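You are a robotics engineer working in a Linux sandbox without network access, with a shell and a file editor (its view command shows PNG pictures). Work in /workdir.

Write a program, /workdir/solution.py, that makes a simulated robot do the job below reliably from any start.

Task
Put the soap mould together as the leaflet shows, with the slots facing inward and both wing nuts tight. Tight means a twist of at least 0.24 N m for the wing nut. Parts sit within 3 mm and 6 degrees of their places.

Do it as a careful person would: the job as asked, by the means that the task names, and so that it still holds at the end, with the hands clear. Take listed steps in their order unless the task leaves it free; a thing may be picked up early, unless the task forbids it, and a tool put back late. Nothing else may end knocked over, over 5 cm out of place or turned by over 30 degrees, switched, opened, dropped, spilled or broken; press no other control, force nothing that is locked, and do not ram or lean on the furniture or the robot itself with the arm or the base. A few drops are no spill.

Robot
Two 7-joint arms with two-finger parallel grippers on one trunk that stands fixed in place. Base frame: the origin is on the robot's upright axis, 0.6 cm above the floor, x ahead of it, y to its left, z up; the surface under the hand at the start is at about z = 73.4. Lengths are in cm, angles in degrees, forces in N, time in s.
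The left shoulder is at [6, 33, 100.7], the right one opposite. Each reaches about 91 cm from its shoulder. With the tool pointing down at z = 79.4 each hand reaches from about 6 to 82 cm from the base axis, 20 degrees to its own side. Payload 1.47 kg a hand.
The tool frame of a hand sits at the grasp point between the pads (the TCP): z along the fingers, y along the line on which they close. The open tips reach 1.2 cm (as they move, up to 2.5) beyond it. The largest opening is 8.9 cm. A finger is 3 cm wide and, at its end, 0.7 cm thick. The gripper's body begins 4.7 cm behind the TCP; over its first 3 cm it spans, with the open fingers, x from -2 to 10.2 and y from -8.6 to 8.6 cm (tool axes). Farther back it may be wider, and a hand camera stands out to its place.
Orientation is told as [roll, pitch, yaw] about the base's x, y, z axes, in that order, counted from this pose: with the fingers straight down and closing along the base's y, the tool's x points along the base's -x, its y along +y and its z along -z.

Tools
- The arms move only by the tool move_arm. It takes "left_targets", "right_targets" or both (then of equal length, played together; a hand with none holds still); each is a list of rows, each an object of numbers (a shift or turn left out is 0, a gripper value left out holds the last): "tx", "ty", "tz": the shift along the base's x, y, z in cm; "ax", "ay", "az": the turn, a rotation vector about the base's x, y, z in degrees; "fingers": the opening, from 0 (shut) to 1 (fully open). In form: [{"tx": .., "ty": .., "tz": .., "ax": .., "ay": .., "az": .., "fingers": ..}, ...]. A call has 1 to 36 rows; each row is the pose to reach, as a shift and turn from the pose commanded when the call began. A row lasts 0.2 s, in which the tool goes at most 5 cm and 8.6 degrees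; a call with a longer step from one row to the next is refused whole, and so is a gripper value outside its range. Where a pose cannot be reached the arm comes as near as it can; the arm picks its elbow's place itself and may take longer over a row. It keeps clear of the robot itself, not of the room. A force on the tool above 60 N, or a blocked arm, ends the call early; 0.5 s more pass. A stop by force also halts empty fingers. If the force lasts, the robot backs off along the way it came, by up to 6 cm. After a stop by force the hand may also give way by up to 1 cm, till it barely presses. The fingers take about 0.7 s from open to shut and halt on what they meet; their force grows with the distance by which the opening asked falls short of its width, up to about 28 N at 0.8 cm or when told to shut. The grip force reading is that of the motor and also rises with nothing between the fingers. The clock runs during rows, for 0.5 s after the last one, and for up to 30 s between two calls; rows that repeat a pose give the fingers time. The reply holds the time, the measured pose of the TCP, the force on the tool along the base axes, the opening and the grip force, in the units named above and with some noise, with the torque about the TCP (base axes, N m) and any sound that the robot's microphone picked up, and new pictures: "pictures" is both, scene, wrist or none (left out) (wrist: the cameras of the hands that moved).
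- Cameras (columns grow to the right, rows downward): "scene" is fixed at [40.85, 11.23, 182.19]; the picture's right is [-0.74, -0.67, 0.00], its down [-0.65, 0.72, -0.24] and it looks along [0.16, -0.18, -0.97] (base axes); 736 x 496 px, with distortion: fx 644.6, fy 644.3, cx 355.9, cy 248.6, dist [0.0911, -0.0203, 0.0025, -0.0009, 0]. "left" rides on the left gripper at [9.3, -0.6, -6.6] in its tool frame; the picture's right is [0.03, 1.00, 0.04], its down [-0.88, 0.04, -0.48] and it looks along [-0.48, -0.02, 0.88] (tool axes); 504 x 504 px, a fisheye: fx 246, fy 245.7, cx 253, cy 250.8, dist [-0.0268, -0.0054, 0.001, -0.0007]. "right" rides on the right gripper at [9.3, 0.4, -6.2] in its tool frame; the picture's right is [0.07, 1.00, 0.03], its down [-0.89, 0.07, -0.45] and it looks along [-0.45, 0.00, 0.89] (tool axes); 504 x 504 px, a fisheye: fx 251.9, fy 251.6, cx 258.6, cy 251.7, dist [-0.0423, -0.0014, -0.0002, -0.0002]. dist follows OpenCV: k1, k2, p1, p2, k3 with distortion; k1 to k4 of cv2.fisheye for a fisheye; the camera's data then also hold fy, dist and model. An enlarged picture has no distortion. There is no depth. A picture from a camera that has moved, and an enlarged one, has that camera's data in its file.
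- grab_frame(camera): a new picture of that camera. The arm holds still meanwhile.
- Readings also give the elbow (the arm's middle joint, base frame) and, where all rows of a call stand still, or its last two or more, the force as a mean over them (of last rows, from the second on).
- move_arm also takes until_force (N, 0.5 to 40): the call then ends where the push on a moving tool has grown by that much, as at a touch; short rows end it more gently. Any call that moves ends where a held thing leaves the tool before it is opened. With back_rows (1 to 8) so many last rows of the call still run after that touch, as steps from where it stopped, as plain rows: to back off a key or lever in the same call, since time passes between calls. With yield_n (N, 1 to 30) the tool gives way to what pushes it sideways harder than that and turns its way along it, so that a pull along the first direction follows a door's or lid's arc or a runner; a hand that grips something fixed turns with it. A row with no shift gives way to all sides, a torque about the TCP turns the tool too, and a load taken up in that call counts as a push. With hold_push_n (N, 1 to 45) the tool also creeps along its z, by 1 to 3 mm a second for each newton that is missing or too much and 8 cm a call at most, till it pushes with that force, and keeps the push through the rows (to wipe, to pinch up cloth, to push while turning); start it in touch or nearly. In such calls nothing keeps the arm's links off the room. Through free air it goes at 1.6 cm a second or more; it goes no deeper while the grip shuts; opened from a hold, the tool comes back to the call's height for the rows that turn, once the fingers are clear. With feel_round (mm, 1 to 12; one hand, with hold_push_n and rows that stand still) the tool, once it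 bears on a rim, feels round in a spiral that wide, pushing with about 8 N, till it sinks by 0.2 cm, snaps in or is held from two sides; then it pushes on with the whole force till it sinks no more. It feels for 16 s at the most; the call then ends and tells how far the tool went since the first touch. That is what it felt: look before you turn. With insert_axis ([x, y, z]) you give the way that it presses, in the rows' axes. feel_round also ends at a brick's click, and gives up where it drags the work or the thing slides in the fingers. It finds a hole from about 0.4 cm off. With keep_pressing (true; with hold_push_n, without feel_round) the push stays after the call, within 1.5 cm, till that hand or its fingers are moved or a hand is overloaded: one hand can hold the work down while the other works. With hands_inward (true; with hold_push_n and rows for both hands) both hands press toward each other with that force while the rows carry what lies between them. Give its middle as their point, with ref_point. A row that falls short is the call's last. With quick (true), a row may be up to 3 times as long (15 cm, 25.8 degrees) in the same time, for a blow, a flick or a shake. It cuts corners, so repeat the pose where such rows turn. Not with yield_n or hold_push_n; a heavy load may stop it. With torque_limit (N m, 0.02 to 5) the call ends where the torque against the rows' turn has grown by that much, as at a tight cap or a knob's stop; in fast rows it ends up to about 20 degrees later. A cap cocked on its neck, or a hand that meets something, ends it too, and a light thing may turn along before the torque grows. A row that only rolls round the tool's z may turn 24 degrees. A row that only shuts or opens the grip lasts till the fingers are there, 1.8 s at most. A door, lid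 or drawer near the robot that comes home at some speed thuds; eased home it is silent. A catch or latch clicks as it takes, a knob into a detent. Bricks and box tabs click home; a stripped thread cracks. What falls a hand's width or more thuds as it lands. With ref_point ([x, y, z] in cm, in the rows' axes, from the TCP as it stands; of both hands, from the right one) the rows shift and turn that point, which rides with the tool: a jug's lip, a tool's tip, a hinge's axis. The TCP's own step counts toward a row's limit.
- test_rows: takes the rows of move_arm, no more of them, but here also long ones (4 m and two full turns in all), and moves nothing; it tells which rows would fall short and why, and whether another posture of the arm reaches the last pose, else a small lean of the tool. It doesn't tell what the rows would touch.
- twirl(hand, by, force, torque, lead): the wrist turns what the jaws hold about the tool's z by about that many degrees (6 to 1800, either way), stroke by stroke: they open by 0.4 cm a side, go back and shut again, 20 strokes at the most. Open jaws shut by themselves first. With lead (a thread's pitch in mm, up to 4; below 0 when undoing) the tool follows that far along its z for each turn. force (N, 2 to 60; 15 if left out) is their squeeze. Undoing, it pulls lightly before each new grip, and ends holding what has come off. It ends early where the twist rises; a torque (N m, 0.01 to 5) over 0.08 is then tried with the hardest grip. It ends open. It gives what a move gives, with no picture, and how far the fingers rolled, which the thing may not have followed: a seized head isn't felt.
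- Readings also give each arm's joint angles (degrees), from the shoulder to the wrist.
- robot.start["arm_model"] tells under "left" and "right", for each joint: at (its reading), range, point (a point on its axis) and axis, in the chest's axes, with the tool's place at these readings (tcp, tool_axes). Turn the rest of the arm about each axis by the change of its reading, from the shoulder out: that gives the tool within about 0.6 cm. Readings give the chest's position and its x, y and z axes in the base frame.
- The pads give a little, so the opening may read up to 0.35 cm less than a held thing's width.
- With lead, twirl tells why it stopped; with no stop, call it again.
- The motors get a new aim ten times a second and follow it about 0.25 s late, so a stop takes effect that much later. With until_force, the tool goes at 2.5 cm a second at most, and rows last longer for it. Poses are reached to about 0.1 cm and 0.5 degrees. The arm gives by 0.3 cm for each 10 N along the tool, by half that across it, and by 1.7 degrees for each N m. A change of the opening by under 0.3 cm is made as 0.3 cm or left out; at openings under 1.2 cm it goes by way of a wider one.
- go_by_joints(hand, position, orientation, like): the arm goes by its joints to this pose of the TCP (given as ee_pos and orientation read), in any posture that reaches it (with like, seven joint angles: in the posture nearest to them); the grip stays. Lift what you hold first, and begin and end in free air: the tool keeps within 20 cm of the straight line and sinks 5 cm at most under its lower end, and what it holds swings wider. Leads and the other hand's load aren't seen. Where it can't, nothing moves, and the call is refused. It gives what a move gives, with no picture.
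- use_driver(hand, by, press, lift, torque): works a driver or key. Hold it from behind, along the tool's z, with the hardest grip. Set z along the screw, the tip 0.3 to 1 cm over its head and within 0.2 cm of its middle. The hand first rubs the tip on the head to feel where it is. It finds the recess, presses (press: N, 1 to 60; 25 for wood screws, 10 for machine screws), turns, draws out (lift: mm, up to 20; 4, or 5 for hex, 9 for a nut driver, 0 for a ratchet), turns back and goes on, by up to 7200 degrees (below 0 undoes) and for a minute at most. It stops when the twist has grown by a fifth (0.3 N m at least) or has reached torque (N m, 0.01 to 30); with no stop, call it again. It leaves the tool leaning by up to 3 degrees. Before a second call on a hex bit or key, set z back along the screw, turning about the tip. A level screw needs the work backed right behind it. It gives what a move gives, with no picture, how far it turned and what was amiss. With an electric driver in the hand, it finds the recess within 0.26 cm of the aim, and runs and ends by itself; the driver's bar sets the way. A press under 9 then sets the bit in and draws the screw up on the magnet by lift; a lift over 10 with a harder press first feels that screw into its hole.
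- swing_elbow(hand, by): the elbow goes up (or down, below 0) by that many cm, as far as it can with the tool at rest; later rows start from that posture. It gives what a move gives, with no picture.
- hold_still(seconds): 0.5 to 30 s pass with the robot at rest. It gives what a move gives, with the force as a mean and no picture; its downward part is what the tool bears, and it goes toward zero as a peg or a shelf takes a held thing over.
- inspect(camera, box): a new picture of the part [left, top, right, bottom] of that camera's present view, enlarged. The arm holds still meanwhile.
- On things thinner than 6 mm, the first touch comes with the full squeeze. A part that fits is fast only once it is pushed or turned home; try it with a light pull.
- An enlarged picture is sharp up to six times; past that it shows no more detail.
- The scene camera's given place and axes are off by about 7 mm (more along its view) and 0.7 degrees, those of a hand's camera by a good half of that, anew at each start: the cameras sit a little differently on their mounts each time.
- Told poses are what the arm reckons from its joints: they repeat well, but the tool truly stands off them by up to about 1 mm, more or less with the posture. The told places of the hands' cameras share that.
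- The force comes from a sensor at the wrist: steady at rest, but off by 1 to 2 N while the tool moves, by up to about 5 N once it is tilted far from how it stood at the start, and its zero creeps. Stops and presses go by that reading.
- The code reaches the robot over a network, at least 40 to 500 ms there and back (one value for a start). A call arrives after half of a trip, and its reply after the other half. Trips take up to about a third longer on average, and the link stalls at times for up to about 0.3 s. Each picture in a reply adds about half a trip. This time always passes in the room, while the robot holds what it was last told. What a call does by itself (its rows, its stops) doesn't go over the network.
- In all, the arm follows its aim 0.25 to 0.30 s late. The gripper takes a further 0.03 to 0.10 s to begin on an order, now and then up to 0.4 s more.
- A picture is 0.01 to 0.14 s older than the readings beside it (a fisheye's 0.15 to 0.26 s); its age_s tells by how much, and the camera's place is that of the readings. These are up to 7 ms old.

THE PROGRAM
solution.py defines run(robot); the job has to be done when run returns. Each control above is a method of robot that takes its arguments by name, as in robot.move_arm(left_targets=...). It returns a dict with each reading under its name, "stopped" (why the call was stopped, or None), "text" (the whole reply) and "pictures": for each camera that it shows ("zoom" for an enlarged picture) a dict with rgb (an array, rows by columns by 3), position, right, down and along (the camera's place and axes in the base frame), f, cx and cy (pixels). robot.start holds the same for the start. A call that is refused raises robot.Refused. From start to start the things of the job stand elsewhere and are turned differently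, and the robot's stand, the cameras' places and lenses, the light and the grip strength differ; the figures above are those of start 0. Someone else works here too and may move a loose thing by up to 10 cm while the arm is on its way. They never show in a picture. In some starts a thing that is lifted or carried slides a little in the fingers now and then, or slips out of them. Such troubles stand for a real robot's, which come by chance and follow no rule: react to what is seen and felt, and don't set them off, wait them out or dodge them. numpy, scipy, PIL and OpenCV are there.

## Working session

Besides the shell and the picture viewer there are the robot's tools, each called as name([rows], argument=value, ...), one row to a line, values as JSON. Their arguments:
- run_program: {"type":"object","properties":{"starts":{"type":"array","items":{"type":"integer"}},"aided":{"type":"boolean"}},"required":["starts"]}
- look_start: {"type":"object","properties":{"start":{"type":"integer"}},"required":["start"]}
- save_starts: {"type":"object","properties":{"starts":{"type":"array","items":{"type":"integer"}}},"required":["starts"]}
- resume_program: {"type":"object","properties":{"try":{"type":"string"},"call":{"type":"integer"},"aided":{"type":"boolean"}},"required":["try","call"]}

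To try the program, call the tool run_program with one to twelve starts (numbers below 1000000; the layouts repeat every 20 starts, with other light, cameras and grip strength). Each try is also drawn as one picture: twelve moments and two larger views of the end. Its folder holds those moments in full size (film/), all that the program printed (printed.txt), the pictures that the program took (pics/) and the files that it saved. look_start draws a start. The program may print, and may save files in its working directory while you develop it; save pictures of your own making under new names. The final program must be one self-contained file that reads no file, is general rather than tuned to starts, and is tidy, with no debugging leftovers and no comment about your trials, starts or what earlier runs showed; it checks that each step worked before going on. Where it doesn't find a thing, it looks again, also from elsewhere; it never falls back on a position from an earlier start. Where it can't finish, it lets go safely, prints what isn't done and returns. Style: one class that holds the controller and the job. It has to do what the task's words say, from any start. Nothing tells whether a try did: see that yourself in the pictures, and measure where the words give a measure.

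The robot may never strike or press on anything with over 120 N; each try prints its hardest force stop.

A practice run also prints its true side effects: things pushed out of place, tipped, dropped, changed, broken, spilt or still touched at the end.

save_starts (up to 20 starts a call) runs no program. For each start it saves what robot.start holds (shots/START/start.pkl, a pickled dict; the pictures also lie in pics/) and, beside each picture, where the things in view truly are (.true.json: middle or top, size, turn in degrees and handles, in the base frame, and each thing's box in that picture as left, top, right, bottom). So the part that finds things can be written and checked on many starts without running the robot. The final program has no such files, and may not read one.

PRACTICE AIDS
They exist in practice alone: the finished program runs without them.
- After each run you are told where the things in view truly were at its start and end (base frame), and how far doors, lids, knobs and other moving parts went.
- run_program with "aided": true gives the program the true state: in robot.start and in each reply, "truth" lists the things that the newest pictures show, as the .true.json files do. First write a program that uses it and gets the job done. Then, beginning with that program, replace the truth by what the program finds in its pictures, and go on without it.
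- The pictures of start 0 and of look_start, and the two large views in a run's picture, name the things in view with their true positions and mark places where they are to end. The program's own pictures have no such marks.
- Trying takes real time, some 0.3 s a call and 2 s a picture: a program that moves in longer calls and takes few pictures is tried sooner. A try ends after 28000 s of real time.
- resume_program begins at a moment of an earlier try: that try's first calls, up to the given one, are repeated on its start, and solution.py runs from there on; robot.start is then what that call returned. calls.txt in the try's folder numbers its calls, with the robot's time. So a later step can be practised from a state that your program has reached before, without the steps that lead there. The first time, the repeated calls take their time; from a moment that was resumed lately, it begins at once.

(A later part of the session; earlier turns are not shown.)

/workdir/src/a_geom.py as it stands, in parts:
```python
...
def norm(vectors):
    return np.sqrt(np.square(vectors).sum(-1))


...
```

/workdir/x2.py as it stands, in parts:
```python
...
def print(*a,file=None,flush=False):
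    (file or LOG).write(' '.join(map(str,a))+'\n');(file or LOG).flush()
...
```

run_program(starts=[2011,2012,2013,2014,2015,2016,2017,2018,2019,2020,2021,2022])

```text
start 2011: the program ran to its end; ended at 1290 s after 691 calls; force stops 0; side effects: none; picture: runs/035_start2011/film.png
truly, at the start (base frame, cm): mould base middle [34.2, -8.4, 79.4], turned -91.0 degrees; slotted board middle [54.5, -6.8, 78.3], turned -116.0 degrees; end board middle [54.0, 29.7, 77.7], turned 95.0 degrees; wooden yoke middle [35.2, -34.9, 75.9], turned -126.0 degrees; slotted board middle [59.3, -9.2, 78.3], turned -116.0 degrees; end board middle [55.3, 14.3, 77.7], turned 95.0 degrees; wooden yoke middle [48.5, -39.9, 75.9], turned -13.0 degrees; white divider middle [54.3, 25.8, 78.6], turned 95.0 degrees; white divider middle [54.6, 22.0, 78.6], turned 94.0 degrees; white divider middle [55.0, 18.1, 78.6], turned 95.0 degrees; wing nut middle [34.0, -43.2, 75.5], turned -11.0 degrees; wing nut middle [57.4, -34.9, 75.5], turned 126.0 degrees; divider rack middle [54.6, 22.0, 75.9], turned -85.0 degrees; board rack middle [56.9, -8.0, 75.9], turned -116.0 degrees
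truly, at the end (base frame, cm): mould base middle [34.3, -8.4, 79.4], turned -91.0 degrees; slotted board middle [31.1, -8.3, 78.8], turned -91.0 degrees; end board middle [34.1, -19.9, 79.2], turned 89.0 degrees; wooden yoke middle [34.1, -21.8, 81.6], turned -91.0 degrees; slotted board middle [37.6, -8.5, 78.8], turned 89.0 degrees; end board middle [34.5, 3.1, 79.2], turned 89.0 degrees; wooden yoke middle [34.6, 5.1, 81.6], turned -91.0 degrees; white divider middle [34.3, -8.4, 80.1], turned 89.0 degrees; white divider middle [34.3, -13.9, 80.1], turned 89.0 degrees; white divider middle [34.5, -2.8, 80.1], turned 89.0 degrees; wing nut middle [34.0, -21.9, 83.8], turned 74.0 degrees; wing nut middle [34.6, 5.1, 83.8], turned -80.0 degrees; divider rack middle [54.7, 21.9, 75.9], turned -85.0 degrees
end board: it slipped out of the fingers
yoke: it slipped out of the fingers
The mould is put together and both wing nuts are tight.

start 2012: the program ran to its end; ended at 1288 s after 640 calls; force stops 0; side effects: none; picture: runs/035_start2012/film.png
truly, at the start (base frame, cm): mould base middle [36.0, -4.5, 78.2], turned 86.0 degrees; slotted board middle [47.5, -4.9, 77.1], turned -91.0 degrees; end board middle [50.3, 31.3, 76.5], turned 72.0 degrees; wooden yoke middle [56.4, -41.7, 74.7], turned -139.0 degrees; slotted board middle [52.9, -4.9, 77.1], turned -91.0 degrees; end board middle [45.6, 16.8, 76.5], turned 72.0 degrees; wooden yoke middle [54.1, -28.2, 74.7], turned 17.0 degrees; white divider middle [49.1, 27.7, 77.4], turned 72.0 degrees; white divider middle [48.0, 24.1, 77.4], turned -109.0 degrees; white divider middle [46.8, 20.4, 77.4], turned 72.0 degrees; wing nut middle [39.2, -26.8, 74.3], turned 117.0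 degrees; wing nut middle [46.3, -43.3, 74.3], turned -136.0 degrees; board rack middle [50.2, -4.9, 74.7], turned -91.0 degrees; divider rack middle [48.0, 24.1, 74.7], turned -108.0 degrees; leaflet middle [77.0, 1.9, 87.4], turned -89.0 degrees
truly, at the end (base frame, cm): mould base middle [36.1, -4.5, 78.2], turned 85.0 degrees; slotted board middle [32.9, -4.3, 77.6], turned -95.0 degrees; end board middle [37.0, 6.8, 78.0], turned 85.0 degrees; wooden yoke middle [34.9, -17.7, 80.4], turned -95.0 degrees; slotted board middle [39.2, -4.8, 77.6], turned 85.0 degrees; end board middle [35.0, -15.9, 78.0], turned 85.0 degrees; wooden yoke middle [37.2, 8.7, 80.4], turned 85.0 degrees; white divider middle [36.6, 0.9, 78.9], turned 85.0 degrees; white divider middle [35.6, -10.1, 78.9], turned -95.0 degrees; white divider middle [36.1, -4.6, 78.9], turned 84.0 degrees; wing nut middle [34.9, -17.8, 82.6], turned -137.0 degrees; wing nut middle [37.2, 8.7, 82.6], turned -152.0 degrees; divider rack middle [47.9, 24.0, 74.7], turned -108.0 degrees
The mould is put together and both wing nuts are tight.

start 2013: the program ran to its end; ended at 1390 s after 735 calls; force stops 0; side effects: none; picture: runs/035_start2013/film.png
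truly, at the start (base frame, cm): mould base middle [46.6, 9.0, 78.3], turned -100.0 degrees; slotted board middle [63.9, 10.4, 77.2], turned -92.0 degrees; end board middle [67.8, 46.8, 76.5], turned 73.0 degrees; wooden yoke middle [85.0, -8.6, 74.6], turned 55.0 degrees; slotted board middle [69.4, 10.2, 77.2], turned -92.0 degrees; end board middle [63.1, 31.5, 76.5], turned 73.0 degrees; wooden yoke middle [54.6, -31.0, 74.6], turned -76.0 degrees; white divider middle [66.6, 42.9, 77.4], turned 73.0 degrees; white divider middle [65.5, 39.1, 77.4], turned 73.0 degrees; white divider middle [64.3, 35.3, 77.4], turned 73.0 degrees; wing nut middle [51.8, -19.8, 74.2], turned 116.0 degrees; wing nut middle [76.9, -4.9, 74.2], turned -43.0 degrees
truly, at the end (base frame, cm): mould base middle [46.7, 9.0, 78.3], turned -101.0 degrees; slotted board middle [43.4, 9.6, 77.7], turned -101.0 degrees; end board middle [49.0, 20.7, 78.1], turned 79.0 degrees; wooden yoke middle [49.4, 22.6, 80.6], turned 79.0 degrees; slotted board middle [50.0, 8.3, 77.7], turned 79.0 degrees; end board middle [44.4, -2.7, 78.1], turned 79.0 degrees; wooden yoke middle [44.0, -4.7, 80.6], turned -101.0 degrees; white divider middle [47.9, 14.6, 79.0], turned 79.0 degrees; white divider middle [45.6, 3.2, 79.0], turned 79.0 degrees; white divider middle [46.7, 9.0, 79.0], turned 79.0 degrees; wing nut middle [49.3, 22.7, 82.9], turned 125.0 degrees; wing nut middle [44.0, -4.7, 82.9], turned 17.0 degrees; divider rack middle [65.4, 39.1, 74.6], turned -107.0 degrees
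wing nut: it slipped out of the fingers
The mould is put together and both wing nuts are tight.

start 2014: the program ran to its end; ended at 1238 s after 686 calls; force stops 0; side effects: none; picture: runs/035_start2014/film.png
truly, at the start (base frame, cm): mould base middle [56.4, 3.1, 78.6], turned -111.0 degrees; slotted board middle [71.3, 5.5, 77.4], turned -83.0 degrees; end board middle [66.2, 42.6, 76.8], turned 64.0 degrees; wooden yoke middle [73.8, -40.7, 74.9], turned -139.0 degrees; slotted board middle [76.8, 6.2, 77.4], turned -83.0 degrees; end board middle [59.3, 28.4, 76.8], turned 64.0 degrees; wooden yoke middle [51.9, -30.4, 74.9], turned 59.0 degrees; white divider middle [64.5, 39.0, 77.7], turned 64.0 degrees; white divider middle [62.8, 35.5, 77.7], turned 64.0 degrees; white divider middle [61.1, 32.0, 77.7], turned 64.0 degrees; wing nut middle [85.6, -23.2, 74.5], turned -15.0 degrees; wing nut middle [73.8, -21.3, 74.5], turned 178.0 degrees
truly, at the end (base frame, cm): mould base middle [56.4, 3.1, 78.6], turned -111.0 degrees; slotted board middle [53.4, 4.3, 77.9], turned -111.0 degrees; end board middle [52.2, -7.8, 78.4], turned 69.0 degrees; wooden yoke middle [61.5, 15.9, 80.8], turned -111.0 degrees; slotted board middle [59.6, 1.9, 77.9], turned 69.0 degrees; end board middle [60.7, 14.1, 78.4], turned 69.0 degrees; wooden yoke middle [51.5, -9.7, 80.8], turned 69.0 degrees; white divider middle [58.6, 8.4, 79.3], turned 68.0 degrees; white divider middle [54.4, -2.2, 79.3], turned 69.0 degrees; white divider middle [56.5, 3.2, 79.3], turned 69.0 degrees; wing nut middle [61.4, 15.9, 83.1], turned -50.0 degrees; wing nut middle [51.4, -9.7, 83.1], turned 172.0 degrees; divider rack middle [62.8, 35.5, 74.9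], turned -116.0 degrees
The mould is put together and both wing nuts are tight.

start 2015: the program ran to its end; ended at 1272 s after 649 calls; force stops 0; side effects: none; picture: runs/035_start2015/film.png
truly, at the start (base frame, cm): mould base middle [57.6, -7.6, 78.3], turned -103.0 degrees; slotted board middle [70.8, -6.5, 77.1], turned -92.0 degrees; end board middle [53.3, 33.0, 76.5], turned 87.0 degrees; wooden yoke middle [69.4, -28.6, 74.6], turned -166.0 degrees; slotted board middle [76.3, -6.7, 77.1], turned -92.0 degrees; end board middle [52.3, 17.3, 76.5], turned 87.0 degrees; wooden yoke middle [85.2, -31.3, 74.6], turned -31.0 degrees; white divider middle [53.0, 29.1, 77.4], turned 87.0 degrees; white divider middle [52.8, 25.2, 77.4], turned 87.0 degrees; white divider middle [52.6, 21.2, 77.4], turned 87.0 degrees; wing nut middle [59.0, -29.4, 74.2], turned 65.0 degrees; wing nut middle [39.7, -34.2, 74.2], turned -167.0 degrees; divider rack middle [52.8, 25.2, 74.6], turned -93.0 degrees; board rack middle [73.5, -6.6, 74.6], turned -92.0 degrees
truly, at the end (base frame, cm): mould base middle [57.8, -7.6, 78.3], turned -103.0 degrees; slotted board middle [54.6, -6.9, 77.6], turned -104.0 degrees; end board middle [55.1, -19.0, 78.1], turned -104.0 degrees; wooden yoke middle [54.6, -21.0, 80.5], turned -103.0 degrees; slotted board middle [61.0, -8.4, 77.6], turned 77.0 degrees; end board middle [60.6, 3.8, 78.1], turned 77.0 degrees; wooden yoke middle [61.0, 5.7, 80.5], turned -103.0 degrees; white divider middle [56.5, -13.2, 79.0], turned 76.0 degrees; white divider middle [57.8, -7.6, 79.0], turned 76.0 degrees; white divider middle [59.2, -2.1, 79.0], turned 76.0 degrees; wing nut middle [61.0, 5.7, 82.8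], turned 32.0 degrees; wing nut middle [54.6, -21.0, 82.8], turned 94.0 degrees; divider rack middle [52.8, 25.2, 74.6], turned -93.0 degrees
The mould is put together and both wing nuts are tight.

start 2016: the program ran to its end; ended at 1150 s after 625 calls; force stops 0; side effects: none; picture: runs/035_start2016/film.png
truly, at the start (base frame, cm): mould base middle [40.2, -5.5, 79.2], turned -84.0 degrees; slotted board middle [51.6, -3.4, 78.1], turned -93.0 degrees; end board middle [60.0, 34.9, 77.4], turned 102.0 degrees; wooden yoke middle [55.9, -23.9, 75.6], turned -115.0 degrees; slotted board middle [57.0, -4.2, 78.1], turned -92.0 degrees; end board middle [63.1, 19.6, 77.4], turned 102.0 degrees; wooden yoke middle [42.6, -34.4, 75.6], turned 126.0 degrees; white divider middle [60.8, 31.1, 78.3], turned 102.0 degrees; white divider middle [61.6, 27.3, 78.3], turned 102.0 degrees; white divider middle [62.4, 23.4, 78.3], turned 102.0 degrees; wing nut middle [46.2, -25.4, 75.2], turned -171.0 degrees; wing nut middle [62.3, -14.0, 75.2], turned 55.0 degrees; board rack middle [54.3, -4.1, 75.6], turned -92.0 degrees
truly, at the end (base frame, cm): mould base middle [40.2, -5.3, 79.2], turned -84.0 degrees; slotted board middle [37.0, -5.7, 78.5], turned -84.0 degrees; end board middle [39.1, 6.3, 79.0], turned 96.0 degrees; wooden yoke middle [38.8, 8.2, 81.4], turned -84.0 degrees; slotted board middle [43.5, -5.0, 78.5], turned 96.0 degrees; end board middle [41.5, -17.0, 79.0], turned 96.0 degrees; wooden yoke middle [41.8, -18.9, 81.4], turned 96.0 degrees; white divider middle [40.3, -5.4, 79.9], turned 96.0 degrees; white divider middle [40.9, -11.0, 79.9], turned 96.0 degrees; white divider middle [39.7, 0.2, 79.9],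 turned 96.0 degrees; wing nut middle [38.8, 8.2, 83.7], turned -112.0 degrees; wing nut middle [41.7, -18.9, 83.7], turned 100.0 degrees; divider rack middle [61.6, 27.3, 75.6], turned -78.0 degrees
The mould is put together and both wing nuts are tight.

start 2017: the program ran to its end; ended at 1284 s after 634 calls; force stops 0; side effects: none; picture: runs/035_start2017/film.png
truly, at the start (base frame, cm): mould base middle [44.7, -11.3, 78.7], turned -120.0 degrees; slotted board middle [57.9, -12.6, 77.6], turned -101.0 degrees; end board middle [72.0, 19.6, 76.9], turned 77.0 degrees; wooden yoke middle [38.5, -32.9, 75.1], turned -113.0 degrees; slotted board middle [63.3, -13.7, 77.6], turned -101.0 degrees; end board middle [68.4, 4.2, 76.9], turned 77.0 degrees; wooden yoke middle [34.1, -37.7, 75.1], turned -92.0 degrees; white divider middle [71.1, 15.7, 77.8], turned 77.0 degrees; white divider middle [70.2, 11.9, 77.8], turned 77.0 degrees; white divider middle [69.3, 8.1, 77.8], turned 77.0 degrees; wing nut middle [33.9, -45.2, 74.7], turned -154.0 degrees; wing nut middle [68.0, -26.0, 74.7], turned 107.0 degrees; board rack middle [60.6, -13.2, 75.1], turned -101.0 degrees; divider rack middle [70.2, 11.9, 75.1], turned -103.0 degrees; leaflet middle [84.6, -10.4, 86.3], turned -97.0 degrees
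truly, at the end (base frame, cm): mould base middle [44.9, -11.2, 78.7], turned -120.0 degrees; slotted board middle [42.0, -9.6, 78.1], turned -120.0 degrees; end board middle [50.8, -1.1, 78.5], turned 60.0 degrees; wooden yoke middle [51.8, 0.6, 81.0], turned -120.0 degrees; slotted board middle [47.7, -12.9, 78.1], turned 60.0 degrees; end board middle [38.9, -21.4, 78.5], turned 60.0 degrees; wooden yoke middle [38.0, -23.1, 81.0], turned -120.0 degrees; white divider middle [47.8, -6.3, 79.4], turned 59.0 degrees; white divider middle [42.1, -16.2, 79.4], turned 60.0 degrees; white divider middle [44.9, -11.3, 79.4], turned 60.0 degrees; wing nut middle [38.0, -23.1, 83.2], turned -143.0 degrees; wing nut middle [51.8, 0.7, 83.2], turned -134.0 degrees
The mould is put together and both wing nuts are tight.

start 2018: the program ran to its end; ended at 1204 s after 629 calls; force stops 0; side effects: none; picture: runs/035_start2018/film.png
truly, at the start (base frame, cm): mould base middle [49.4, 2.6, 77.8], turned 84.0 degrees; slotted board middle [64.0, 1.9, 76.7], turned -93.0 degrees; end board middle [63.0, 43.5, 76.1], turned 94.0 degrees; wooden yoke middle [60.9, -23.7, 74.3], turned -1.0 degrees; slotted board middle [69.3, 1.6, 76.7], turned -93.0 degrees; end board middle [64.1, 28.3, 76.1], turned 94.0 degrees; wooden yoke middle [66.8, -40.1, 74.3], turned -60.0 degrees; white divider middle [63.3, 39.7, 77.0], turned 94.0 degrees; white divider middle [63.6, 35.9, 77.0], turned 94.0 degrees; white divider middle [63.8, 32.1, 77.0], turned 94.0 degrees; wing nut middle [41.6, -24.2, 73.9], turned 38.0 degrees; wing nut middle [75.1, -20.6, 73.9], turned 135.0 degrees; board rack middle [66.6, 1.7, 74.3], turned -93.0 degrees
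truly, at the end (base frame, cm): mould base middle [49.5, 2.7, 77.8], turned 84.0 degrees; slotted board middle [46.3, 3.0, 77.2], turned -96.0 degrees; end board middle [48.2, -8.6, 77.6], turned 84.0 degrees; wooden yoke middle [48.1, -10.6, 80.0], turned 84.0 degrees; slotted board middle [52.7, 2.3, 77.2], turned 84.0 degrees; end board middle [50.7, 14.0, 77.6], turned 84.0 degrees; wooden yoke middle [51.0, 15.9, 80.0], turned -96.0 degrees; white divider middle [49.6, 2.7, 78.5], turned 84.0 degrees; white divider middle [49.0, -2.8, 78.5], turned 83.0 degrees; white divider middle [50.2, 8.2, 78.5], turned 83.0 degrees; wing nut middle [48.1, -10.6, 82.2], turned 42.0 degrees; wing nut middle [51.0, 15.9, 82.2], turned -180.0 degrees; divider rack middle [63.6, 35.8, 74.3], turned -86.0 degrees
The mould is put together and both wing nuts are tight.

start 2019: the program ran to its end; ended at 1418 s after 698 calls; force stops 0; side effects: none; picture: runs/035_start2019/film.png
truly, at the start (base frame, cm): mould base middle [58.4, 6.4, 79.1], turned -86.0 degrees; slotted board middle [70.8, 10.8, 77.9], turned -93.0 degrees; end board middle [68.0, 46.5, 77.3], turned 56.0 degrees; wooden yoke middle [61.8, -18.3, 75.4], turned 86.0 degrees; slotted board middle [76.2, 10.5, 77.9], turned -93.0 degrees; end board middle [59.3, 33.6, 77.3], turned 56.0 degrees; wooden yoke middle [69.4, -25.3, 75.4], turned 58.0 degrees; white divider middle [65.9, 43.3, 78.2], turned 56.0 degrees; white divider middle [63.7, 40.0, 78.2], turned 56.0 degrees; white divider middle [61.5, 36.8, 78.2], turned 56.0 degrees; wing nut middle [78.0, -11.9, 75.0], turned -25.0 degrees; wing nut middle [41.6, -30.4, 75.0], turned 27.0 degrees
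truly, at the end (base frame, cm): mould base middle [58.6, 6.0, 79.1], turned -87.0 degrees; slotted board middle [55.3, 5.9, 78.4], turned -87.0 degrees; end board middle [59.2, -5.7, 78.9], turned 93.0 degrees; wooden yoke middle [59.4, -7.6, 81.3], turned 93.0 degrees; slotted board middle [61.9, 6.2, 78.4], turned 93.0 degrees; end board middle [57.9, 17.7, 78.9], turned 93.0 degrees; wooden yoke middle [57.9, 19.7, 81.3], turned 94.0 degrees; white divider middle [59.0, 0.3, 79.7], turned 92.0 degrees; white divider middle [58.4, 11.7, 79.7], turned 92.0 degrees; white divider middle [58.6, 6.0, 79.7], turned 93.0 degrees; wing nut middle [57.9, 19.7, 83.5], turned 162.0 degrees; wing nut middle [59.3, -7.6, 83.5], turned -175.0 degrees; divider rack middle [63.6, 39.9, 75.4], turned -124.0 degrees
wing nut: it slipped out of the fingers
The mould is put together and both wing nuts are tight.

start 2020: the program ran to its end; ended at 1224 s after 623 calls; force stops 0; side effects: none; picture: runs/035_start2020/film.png
truly, at the start (base frame, cm): mould base middle [53.0, -5.7, 78.3], turned -105.0 degrees; slotted board middle [66.4, -1.3, 77.2], turned -102.0 degrees; end board middle [60.7, 32.2, 76.5], turned 88.0 degrees; wooden yoke middle [60.8, -30.0, 74.6], turned 154.0 degrees; slotted board middle [71.9, -2.5, 77.2], turned -102.0 degrees; end board middle [60.0, 16.3, 76.5], turned 88.0 degrees; wooden yoke middle [71.9, -24.3, 74.6], turned -180.0 degrees; white divider middle [60.5, 28.2, 77.4], turned 88.0 degrees; white divider middle [60.3, 24.2, 77.4], turned 88.0 degrees; white divider middle [60.2, 20.3, 77.4], turned 88.0 degrees; wing nut middle [70.5, -41.4, 74.2], turned 58.0 degrees; wing nut middle [55.5, -27.7,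 74.2], turned -12.0 degrees; divider rack middle [60.3, 24.2, 74.6], turned -92.0 degrees; board rack middle [69.1, -1.9, 74.6], turned -102.0 degrees
truly, at the end (base frame, cm): mould base middle [53.0, -5.7, 78.3], turned -105.0 degrees; slotted board middle [49.7, -4.8, 77.7], turned -105.0 degrees; end board middle [49.8, -17.2, 78.1], turned 75.0 degrees; wooden yoke middle [49.4, -19.1, 80.6], turned 75.0 degrees; slotted board middle [56.2, -6.6, 77.7], turned 75.0 degrees; end board middle [56.0, 5.8, 78.1], turned 75.0 degrees; wooden yoke middle [56.5, 7.7, 80.6], turned -105.0 degrees; white divider middle [51.5, -11.3, 79.0], turned 75.0 degrees; white divider middle [54.5, -0.1, 79.0], turned 75.0 degrees; white divider middle [53.0, -5.7, 79.0], turned 75.0 degrees; wing nut middle [56.6, 7.8, 82.9], turned -108.0 degrees; wing nut middle [49.4, -19.1, 82.9], turned 80.0 degrees
The mould is put together and both wing nuts are tight.

start 2021: the program ran to its end; ended at 1163 s after 629 calls; force stops 0; side effects: none; picture: runs/035_start2021/film.png
truly, at the start (base frame, cm): mould base middle [51.7, -4.6, 79.0], turned 103.0 degrees; slotted board middle [64.0, -3.0, 77.8], turned -89.0 degrees; end board middle [64.0, 31.7, 77.2], turned 131.0 degrees; wooden yoke middle [59.0, -37.5, 75.3], turned -25.0 degrees; slotted board middle [69.6, -2.9, 77.8], turned -89.0 degrees; end board middle [74.3, 19.7, 77.2], turned 131.0 degrees; wooden yoke middle [67.5, -46.9, 75.3], turned -77.0 degrees; white divider middle [66.6, 28.7, 78.1], turned 131.0 degrees; white divider middle [69.2, 25.7, 78.1], turned 131.0 degrees; white divider middle [71.7, 22.7, 78.1], turned 131.0 degrees; wing nut middle [39.7, -22.6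, 74.9], turned -18.0 degrees; wing nut middle [45.6, -33.2, 74.9], turned -28.0 degrees
truly, at the end (base frame, cm): mould base middle [51.8, -4.7, 79.0], turned 103.0 degrees; slotted board middle [48.6, -5.5, 78.3], turned -77.0 degrees; end board middle [49.2, 6.8, 78.8], turned 103.0 degrees; wooden yoke middle [55.0, -18.1, 81.2], turned -77.0 degrees; slotted board middle [55.1, -4.0, 78.3], turned 103.0 degrees; end board middle [54.5, -16.3, 78.8], turned 103.0 degrees; wooden yoke middle [48.8, 8.7, 81.2], turned -77.0 degrees; white divider middle [51.9, -4.7, 79.6], turned 103.0 degrees; white divider middle [50.6, 0.8, 79.6], turned 103.0 degrees; white divider middle [53.2, -10.3, 79.6], turned 103.0 degrees; wing nut middle [55.0, -18.2, 83.5], turned -34.0 degrees; wing nut middle [48.7, 8.8, 83.5], turned -3.0 degrees
The mould is put together and both wing nuts are tight.

start 2022: the program ran to its end; ended at 1343 s after 694 calls; force stops 0; side effects: none; picture: runs/035_start2022/film.png
truly, at the start (base frame, cm): mould base middle [45.1, 21.8, 78.9], turned 88.0 degrees; slotted board middle [61.2, 9.0, 77.8], turned -83.0 degrees; end board middle [60.2, 51.9, 77.2], turned 105.0 degrees; wooden yoke middle [70.8, -10.3, 75.4], turned 163.0 degrees; slotted board middle [66.4, 9.6, 77.8], turned -83.0 degrees; end board middle [64.0, 37.4, 77.2], turned 105.0 degrees; wooden yoke middle [53.2, -9.8, 75.4], turned 53.0 degrees; white divider middle [61.1, 48.3, 78.1], turned 105.0 degrees; white divider middle [62.1, 44.6, 78.1], turned -76.0 degrees; white divider middle [63.1, 41.0, 78.1], turned 105.0 degrees; wing nut middle [43.7, 0.1, 75.0], turned -63.0 degrees; wing nut middle [45.3, -17.1, 75.0], turned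 -166.0 degrees; board rack middle [63.8, 9.3, 75.4], turned -83.0 degrees
truly, at the end (base frame, cm): mould base middle [45.0, 21.7, 78.9], turned 88.0 degrees; slotted board middle [41.9, 21.8, 78.3], turned -92.0 degrees; end board middle [44.5, 10.5, 78.7], turned 88.0 degrees; wooden yoke middle [45.6, 34.8, 81.1], turned 88.0 degrees; slotted board middle [48.2, 21.6, 78.3], turned 88.0 degrees; end board middle [45.5, 33.0, 78.7], turned 88.0 degrees; wooden yoke middle [44.5, 8.6, 81.1], turned 88.0 degrees; white divider middle [45.0, 21.7, 79.6], turned 88.0 degrees; white divider middle [44.8, 16.3, 79.6], turned -93.0 degrees; white divider middle [45.3, 27.2, 79.6], turned 88.0 degrees; wing nut middle [44.5, 8.6, 83.2], turned -10.0 degrees; wing nut middle [45.5, 34.9, 83.2], turned 142.0 degrees; divider rack middle [62.1, 44.6, 75.4], turned -75.0 degrees
The mould is put together and both wing nuts are tight.
```

```bash
cd /workdir; md5sum solution.py runs/035_start2011/solution.py; ls runs/035_start2011 runs/035_start2011/film; cat runs/035_start2011/printed.txt | cut -c1-200; ls runs/035_start2011/pics | tail -6; cp solution.py old/final_035.py; cp -r src old/src_035
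```

```text
87606692e99be8e786b5bc2f0baa4951  solution.py
87606692e99be8e786b5bc2f0baa4951  runs/035_start2011/solution.py
runs/035_start2011:
calls.txt
film
film.png
pics
printed.txt
solution.py

runs/035_start2011/film:
00_0s.png
01_36s.png
02_74s.png
03_123s.png
04_182s.png
05_293s.png
06_420s.png
07_581s.png
08_806s.png
09_945s.png
10_1108s.png
11_1290s.png
end board: it slipped out of the fingers
yoke: it slipped out of the fingers
The mould is put together and both wing nuts are tight.
578_zoom.json
578_zoom.png
586_right.json
586_right.png
587_zoom.json
587_zoom.png
```

View /workdir/runs/035_start2011/film.png

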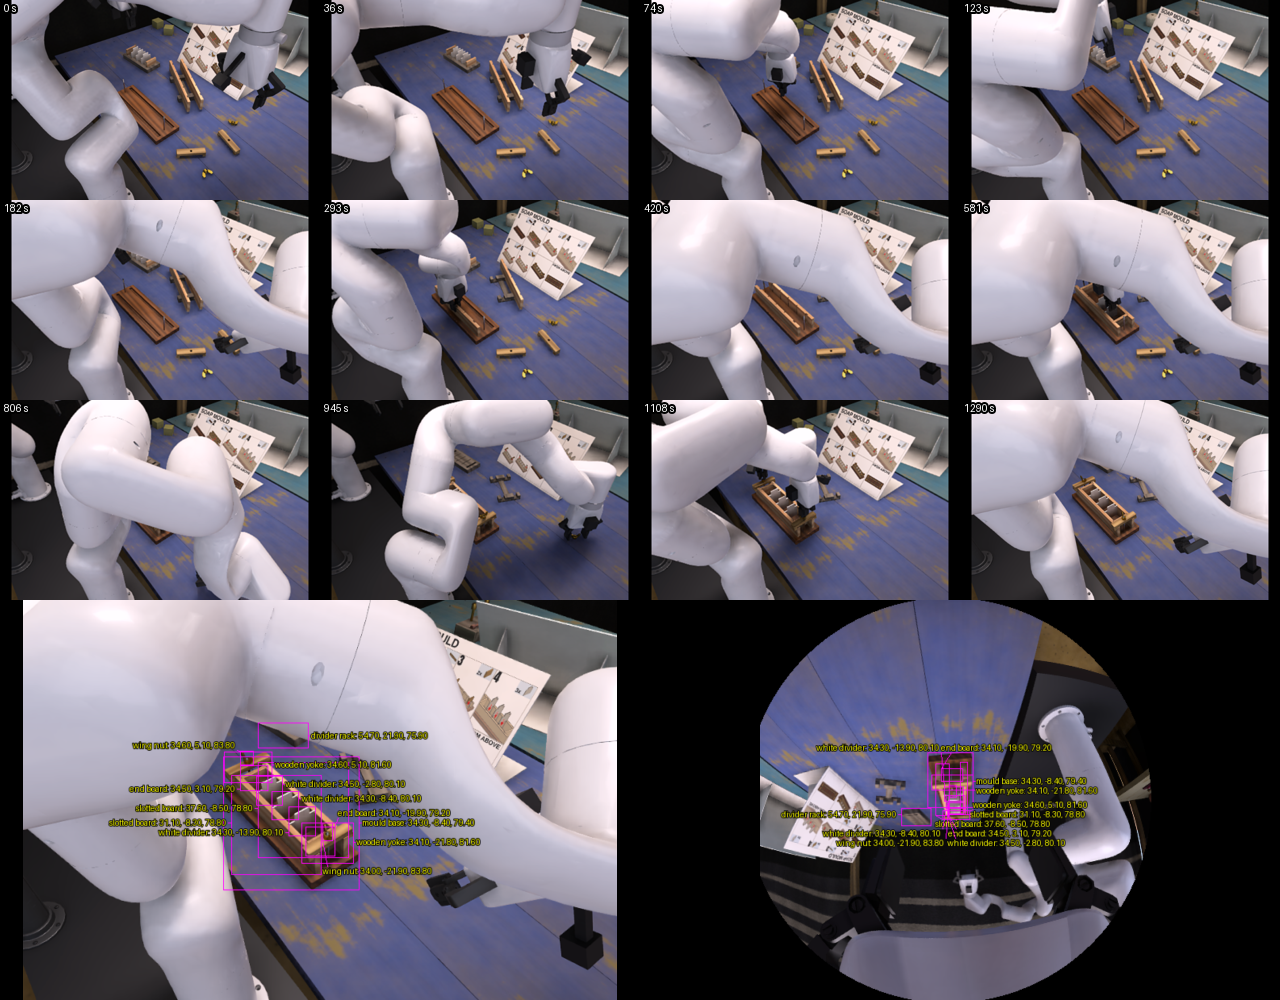

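```bash
cd /workdir && cat > chk.py <<'E'
import numpy as np
D={
2011:"34.3 -8.4 79.4 -91;B 31.1 -8.3 78.8 -91;E 34.1 -19.9 79.2 89;Y 34.1 -21.8 81.6 -91;B 37.6 -8.5 78.8 89;E 34.5 3.1 79.2 89;Y 34.6 5.1 81.6 -91;D 34.3 -8.4 80.1 89;D 34.3 -13.9 80.1 89;D 34.5 -2.8 80.1 89;N 34.0 -21.9 83.8 0;N 34.6 5.1 83.8 0",
2012:"36.1 -4.5 78.2 85;B 32.9 -4.3 77.6 -95;E 37.0 6.8 78.0 85;Y 34.9 -17.7 80.4 -95;B 39.2 -4.8 77.6 85;E 35.0 -15.9 78.0 85;Y 37.2 8.7 80.4 85;D 36.6 0.9 78.9 85;D 35.6 -10.1 78.9 -95;D 36.1 -4.6 78.9 84;N 34.9 -17.8 82.6 0;N 37.2 8.7 82.6 0",
2013:"46.7 9.0 78.3 -101;B 43.4 9.6 77.7 -101;E 49.0 20.7 78.1 79;Y 49.4 22.6 80.6 79;B 50.0 8.3 77.7 79;E 44.4 -2.7 78.1 79;Y 44.0 -4.7 80.6 -101;D 47.9 14.6 79.0 79;D 45.6 3.2 79.0 79;D 46.7 9.0 79.0 79;N 49.3 22.7 82.9 0;N 44.0 -4.7 82.9 0",
2014:"56.4 3.1 78.6 -111;B 53.4 4.3 77.9 -111;E 52.2 -7.8 78.4 69;Y 61.5 15.9 80.8 -111;B 59.6 1.9 77.9 69;E 60.7 14.1 78.4 69;Y 51.5 -9.7 80.8 69;D 58.6 8.4 79.3 68;D 54.4 -2.2 79.3 69;D 56.5 3.2 79.3 69;N 61.4 15.9 83.1 0;N 51.4 -9.7 83.1 0",
2015:"57.8 -7.6 78.3 -103;B 54.6 -6.9 77.6 -104;E 55.1 -19.0 78.1 -104;Y 54.6 -21.0 80.5 -103;B 61.0 -8.4 77.6 77;E 60.6 3.8 78.1 77;Y 61.0 5.7 80.5 -103;D 56.5 -13.2 79.0 76;D 57.8 -7.6 79.0 76;D 59.2 -2.1 79.0 76;N 61.0 5.7 82.8 0;N 54.6 -21.0 82.8 0",
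2016:"40.2 -5.3 79.2 -84;B 37.0 -5.7 78.5 -84;E 39.1 6.3 79.0 96;Y 38.8 8.2 81.4 -84;B 43.5 -5.0 78.5 96;E 41.5 -17.0 79.0 96;Y 41.8 -18.9 81.4 96;D 40.3 -5.4 79.9 96;D 40.9 -11.0 79.9 96;D 39.7 0.2 79.9 96;N 38.8 8.2 83.7 0;N 41.7 -18.9 83.7 0",
2017:"44.9 -11.2 78.7 -120;B 42.0 -9.6 78.1 -120;E 50.8 -1.1 78.5 60;Y 51.8 0.6 81.0 -120;B 47.7 -12.9 78.1 60;E 38.9 -21.4 78.5 60;Y 38.0 -23.1 81.0 -120;D 47.8 -6.3 79.4 59;D 42.1 -16.2 79.4 60;D 44.9 -11.3 79.4 60;N 38.0 -23.1 83.2 0;N 51.8 0.7 83.2 0",
2018:"49.5 2.7 77.8 84;B 46.3 3.0 77.2 -96;E 48.2 -8.6 77.6 84;Y 48.1 -10.6 80.0 84;B 52.7 2.3 77.2 84;E 50.7 14.0 77.6 84;Y 51.0 15.9 80.0 -96;D 49.6 2.7 78.5 84;D 49.0 -2.8 78.5 83;D 50.2 8.2 78.5 83;N 48.1 -10.6 82.2 0;N 51.0 15.9 82.2 0",
2019:"58.6 6.0 79.1 -87;B 55.3 5.9 78.4 -87;E 59.2 -5.7 78.9 93;Y 59.4 -7.6 81.3 93;B 61.9 6.2 78.4 93;E 57.9 17.7 78.9 93;Y 57.9 19.7 81.3 94;D 59.0 0.3 79.7 92;D 58.4 11.7 79.7 92;D 58.6 6.0 79.7 93;N 57.9 19.7 83.5 0;N 59.3 -7.6 83.5 0",
2020:"53.0 -5.7 78.3 -105;B 49.7 -4.8 77.7 -105;E 49.8 -17.2 78.1 75;Y 49.4 -19.1 80.6 75;B 56.2 -6.6 77.7 75;E 56.0 5.8 78.1 75;Y 56.5 7.7 80.6 -105;D 51.5 -11.3 79.0 75;D 54.5 -0.1 79.0 75;D 53.0 -5.7 79.0 75;N 56.6 7.8 82.9 0;N 49.4 -19.1 82.9 0",
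2021:"51.8 -4.7 79.0 103;B 48.6 -5.5 78.3 -77;E 49.2 6.8 78.8 103;Y 55.0 -18.1 81.2 -77;B 55.1 -4.0 78.3 103;E 54.5 -16.3 78.8 103;Y 48.8 8.7 81.2 -77;D 51.9 -4.7 79.6 103;D 50.6 0.8 79.6 103;D 53.2 -10.3 79.6 103;N 55.0 -18.2 83.5 0;N 48.7 8.8 83.5 0",
2022:"45.0 21.7 78.9 88;B 41.9 21.8 78.3 -92;E 44.5 10.5 78.7 88;Y 45.6 34.8 81.1 88;B 48.2 21.6 78.3 88;E 45.5 33.0 78.7 88;Y 44.5 8.6 81.1 88;D 45.0 21.7 79.6 88;D 44.8 16.3 79.6 -93;D 45.3 27.2 79.6 88;N 44.5 8.6 83.2 0;N 45.5 34.9 83.2 0"}
S={'B':[(0,y,4.35) for y in(-3.35,3.35)],'E':[(x,0,4.7) for x in(-11.95,11.95)],'D':[(x,0,5.6) for x in(-5.8,0,5.8)],'Y':[(x,0,7.3) for x in(-13.95,13.95)],'N':[(x,0,9.58) for x in(-13.95,13.95)]}
for k,v in D.items():
    b,*P=v.split(';');b=np.array(b.split(),float);P=[(p[0],np.array(p[2:].split(),float)) for p in P]
    n=[p for c,p in P if c=='N'];s=np.linalg.norm((n[0]-n[1])[:2])/27.9
    a=np.radians(b[3]);R=np.array([[np.cos(a),np.sin(a),0],[-np.sin(a),np.cos(a),0],[0,0,1]])
    e=[np.linalg.norm(R@(p[:3]-b[:3])-(np.array(S[c])-[0,0,4.9])*s,axis=1).min() for c,p in P]
    print(k,f'size {s:.3f} worst offset {10*max(e):.1f} mm, turn',max(abs((p[3]-b[3]+90)%180-90) for c,p in P if c!='N'))
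E
python3 chk.py; python3 - <<'E'
import glob,cv2,numpy as np
ims=[]
for r in sorted(glob.glob('runs/035_*')):
    f=sorted(glob.glob(r+'/pics/*_left.png'))[-1];im=cv2.imread(f)
    im=cv2.resize(im,(400,400),interpolation=cv2.INTER_AREA);cv2.putText(im,r[-4:],(4,18),0,.6,(255,255,255),2);ims.append(im)
cv2.imwrite('v/end035.png',np.vstack([np.hstack(ims[i:i+4]) for i in(0,4,8)]))
E
```

```text
2011 size 0.968 worst offset 1.6 mm, turn 0.0
2012 size 0.953 worst offset 1.2 mm, turn 1.0
2013 size 1.000 worst offset 1.5 mm, turn 0.0
2014 size 0.985 worst offset 2.4 mm, turn 1.0
2015 size 0.984 worst offset 2.1 mm, turn 1.0
2016 size 0.977 worst offset 2.3 mm, turn 0.0
2017 size 0.986 worst offset 1.3 mm, turn 1.0
2018 size 0.955 worst offset 1.5 mm, turn 1.0
2019 size 0.980 worst offset 1.9 mm, turn 1.0
2020 size 0.998 worst offset 1.5 mm, turn 0.0
2021 size 0.994 worst offset 2.4 mm, turn 0.0
2022 size 0.943 worst offset 1.6 mm, turn 1.0
```

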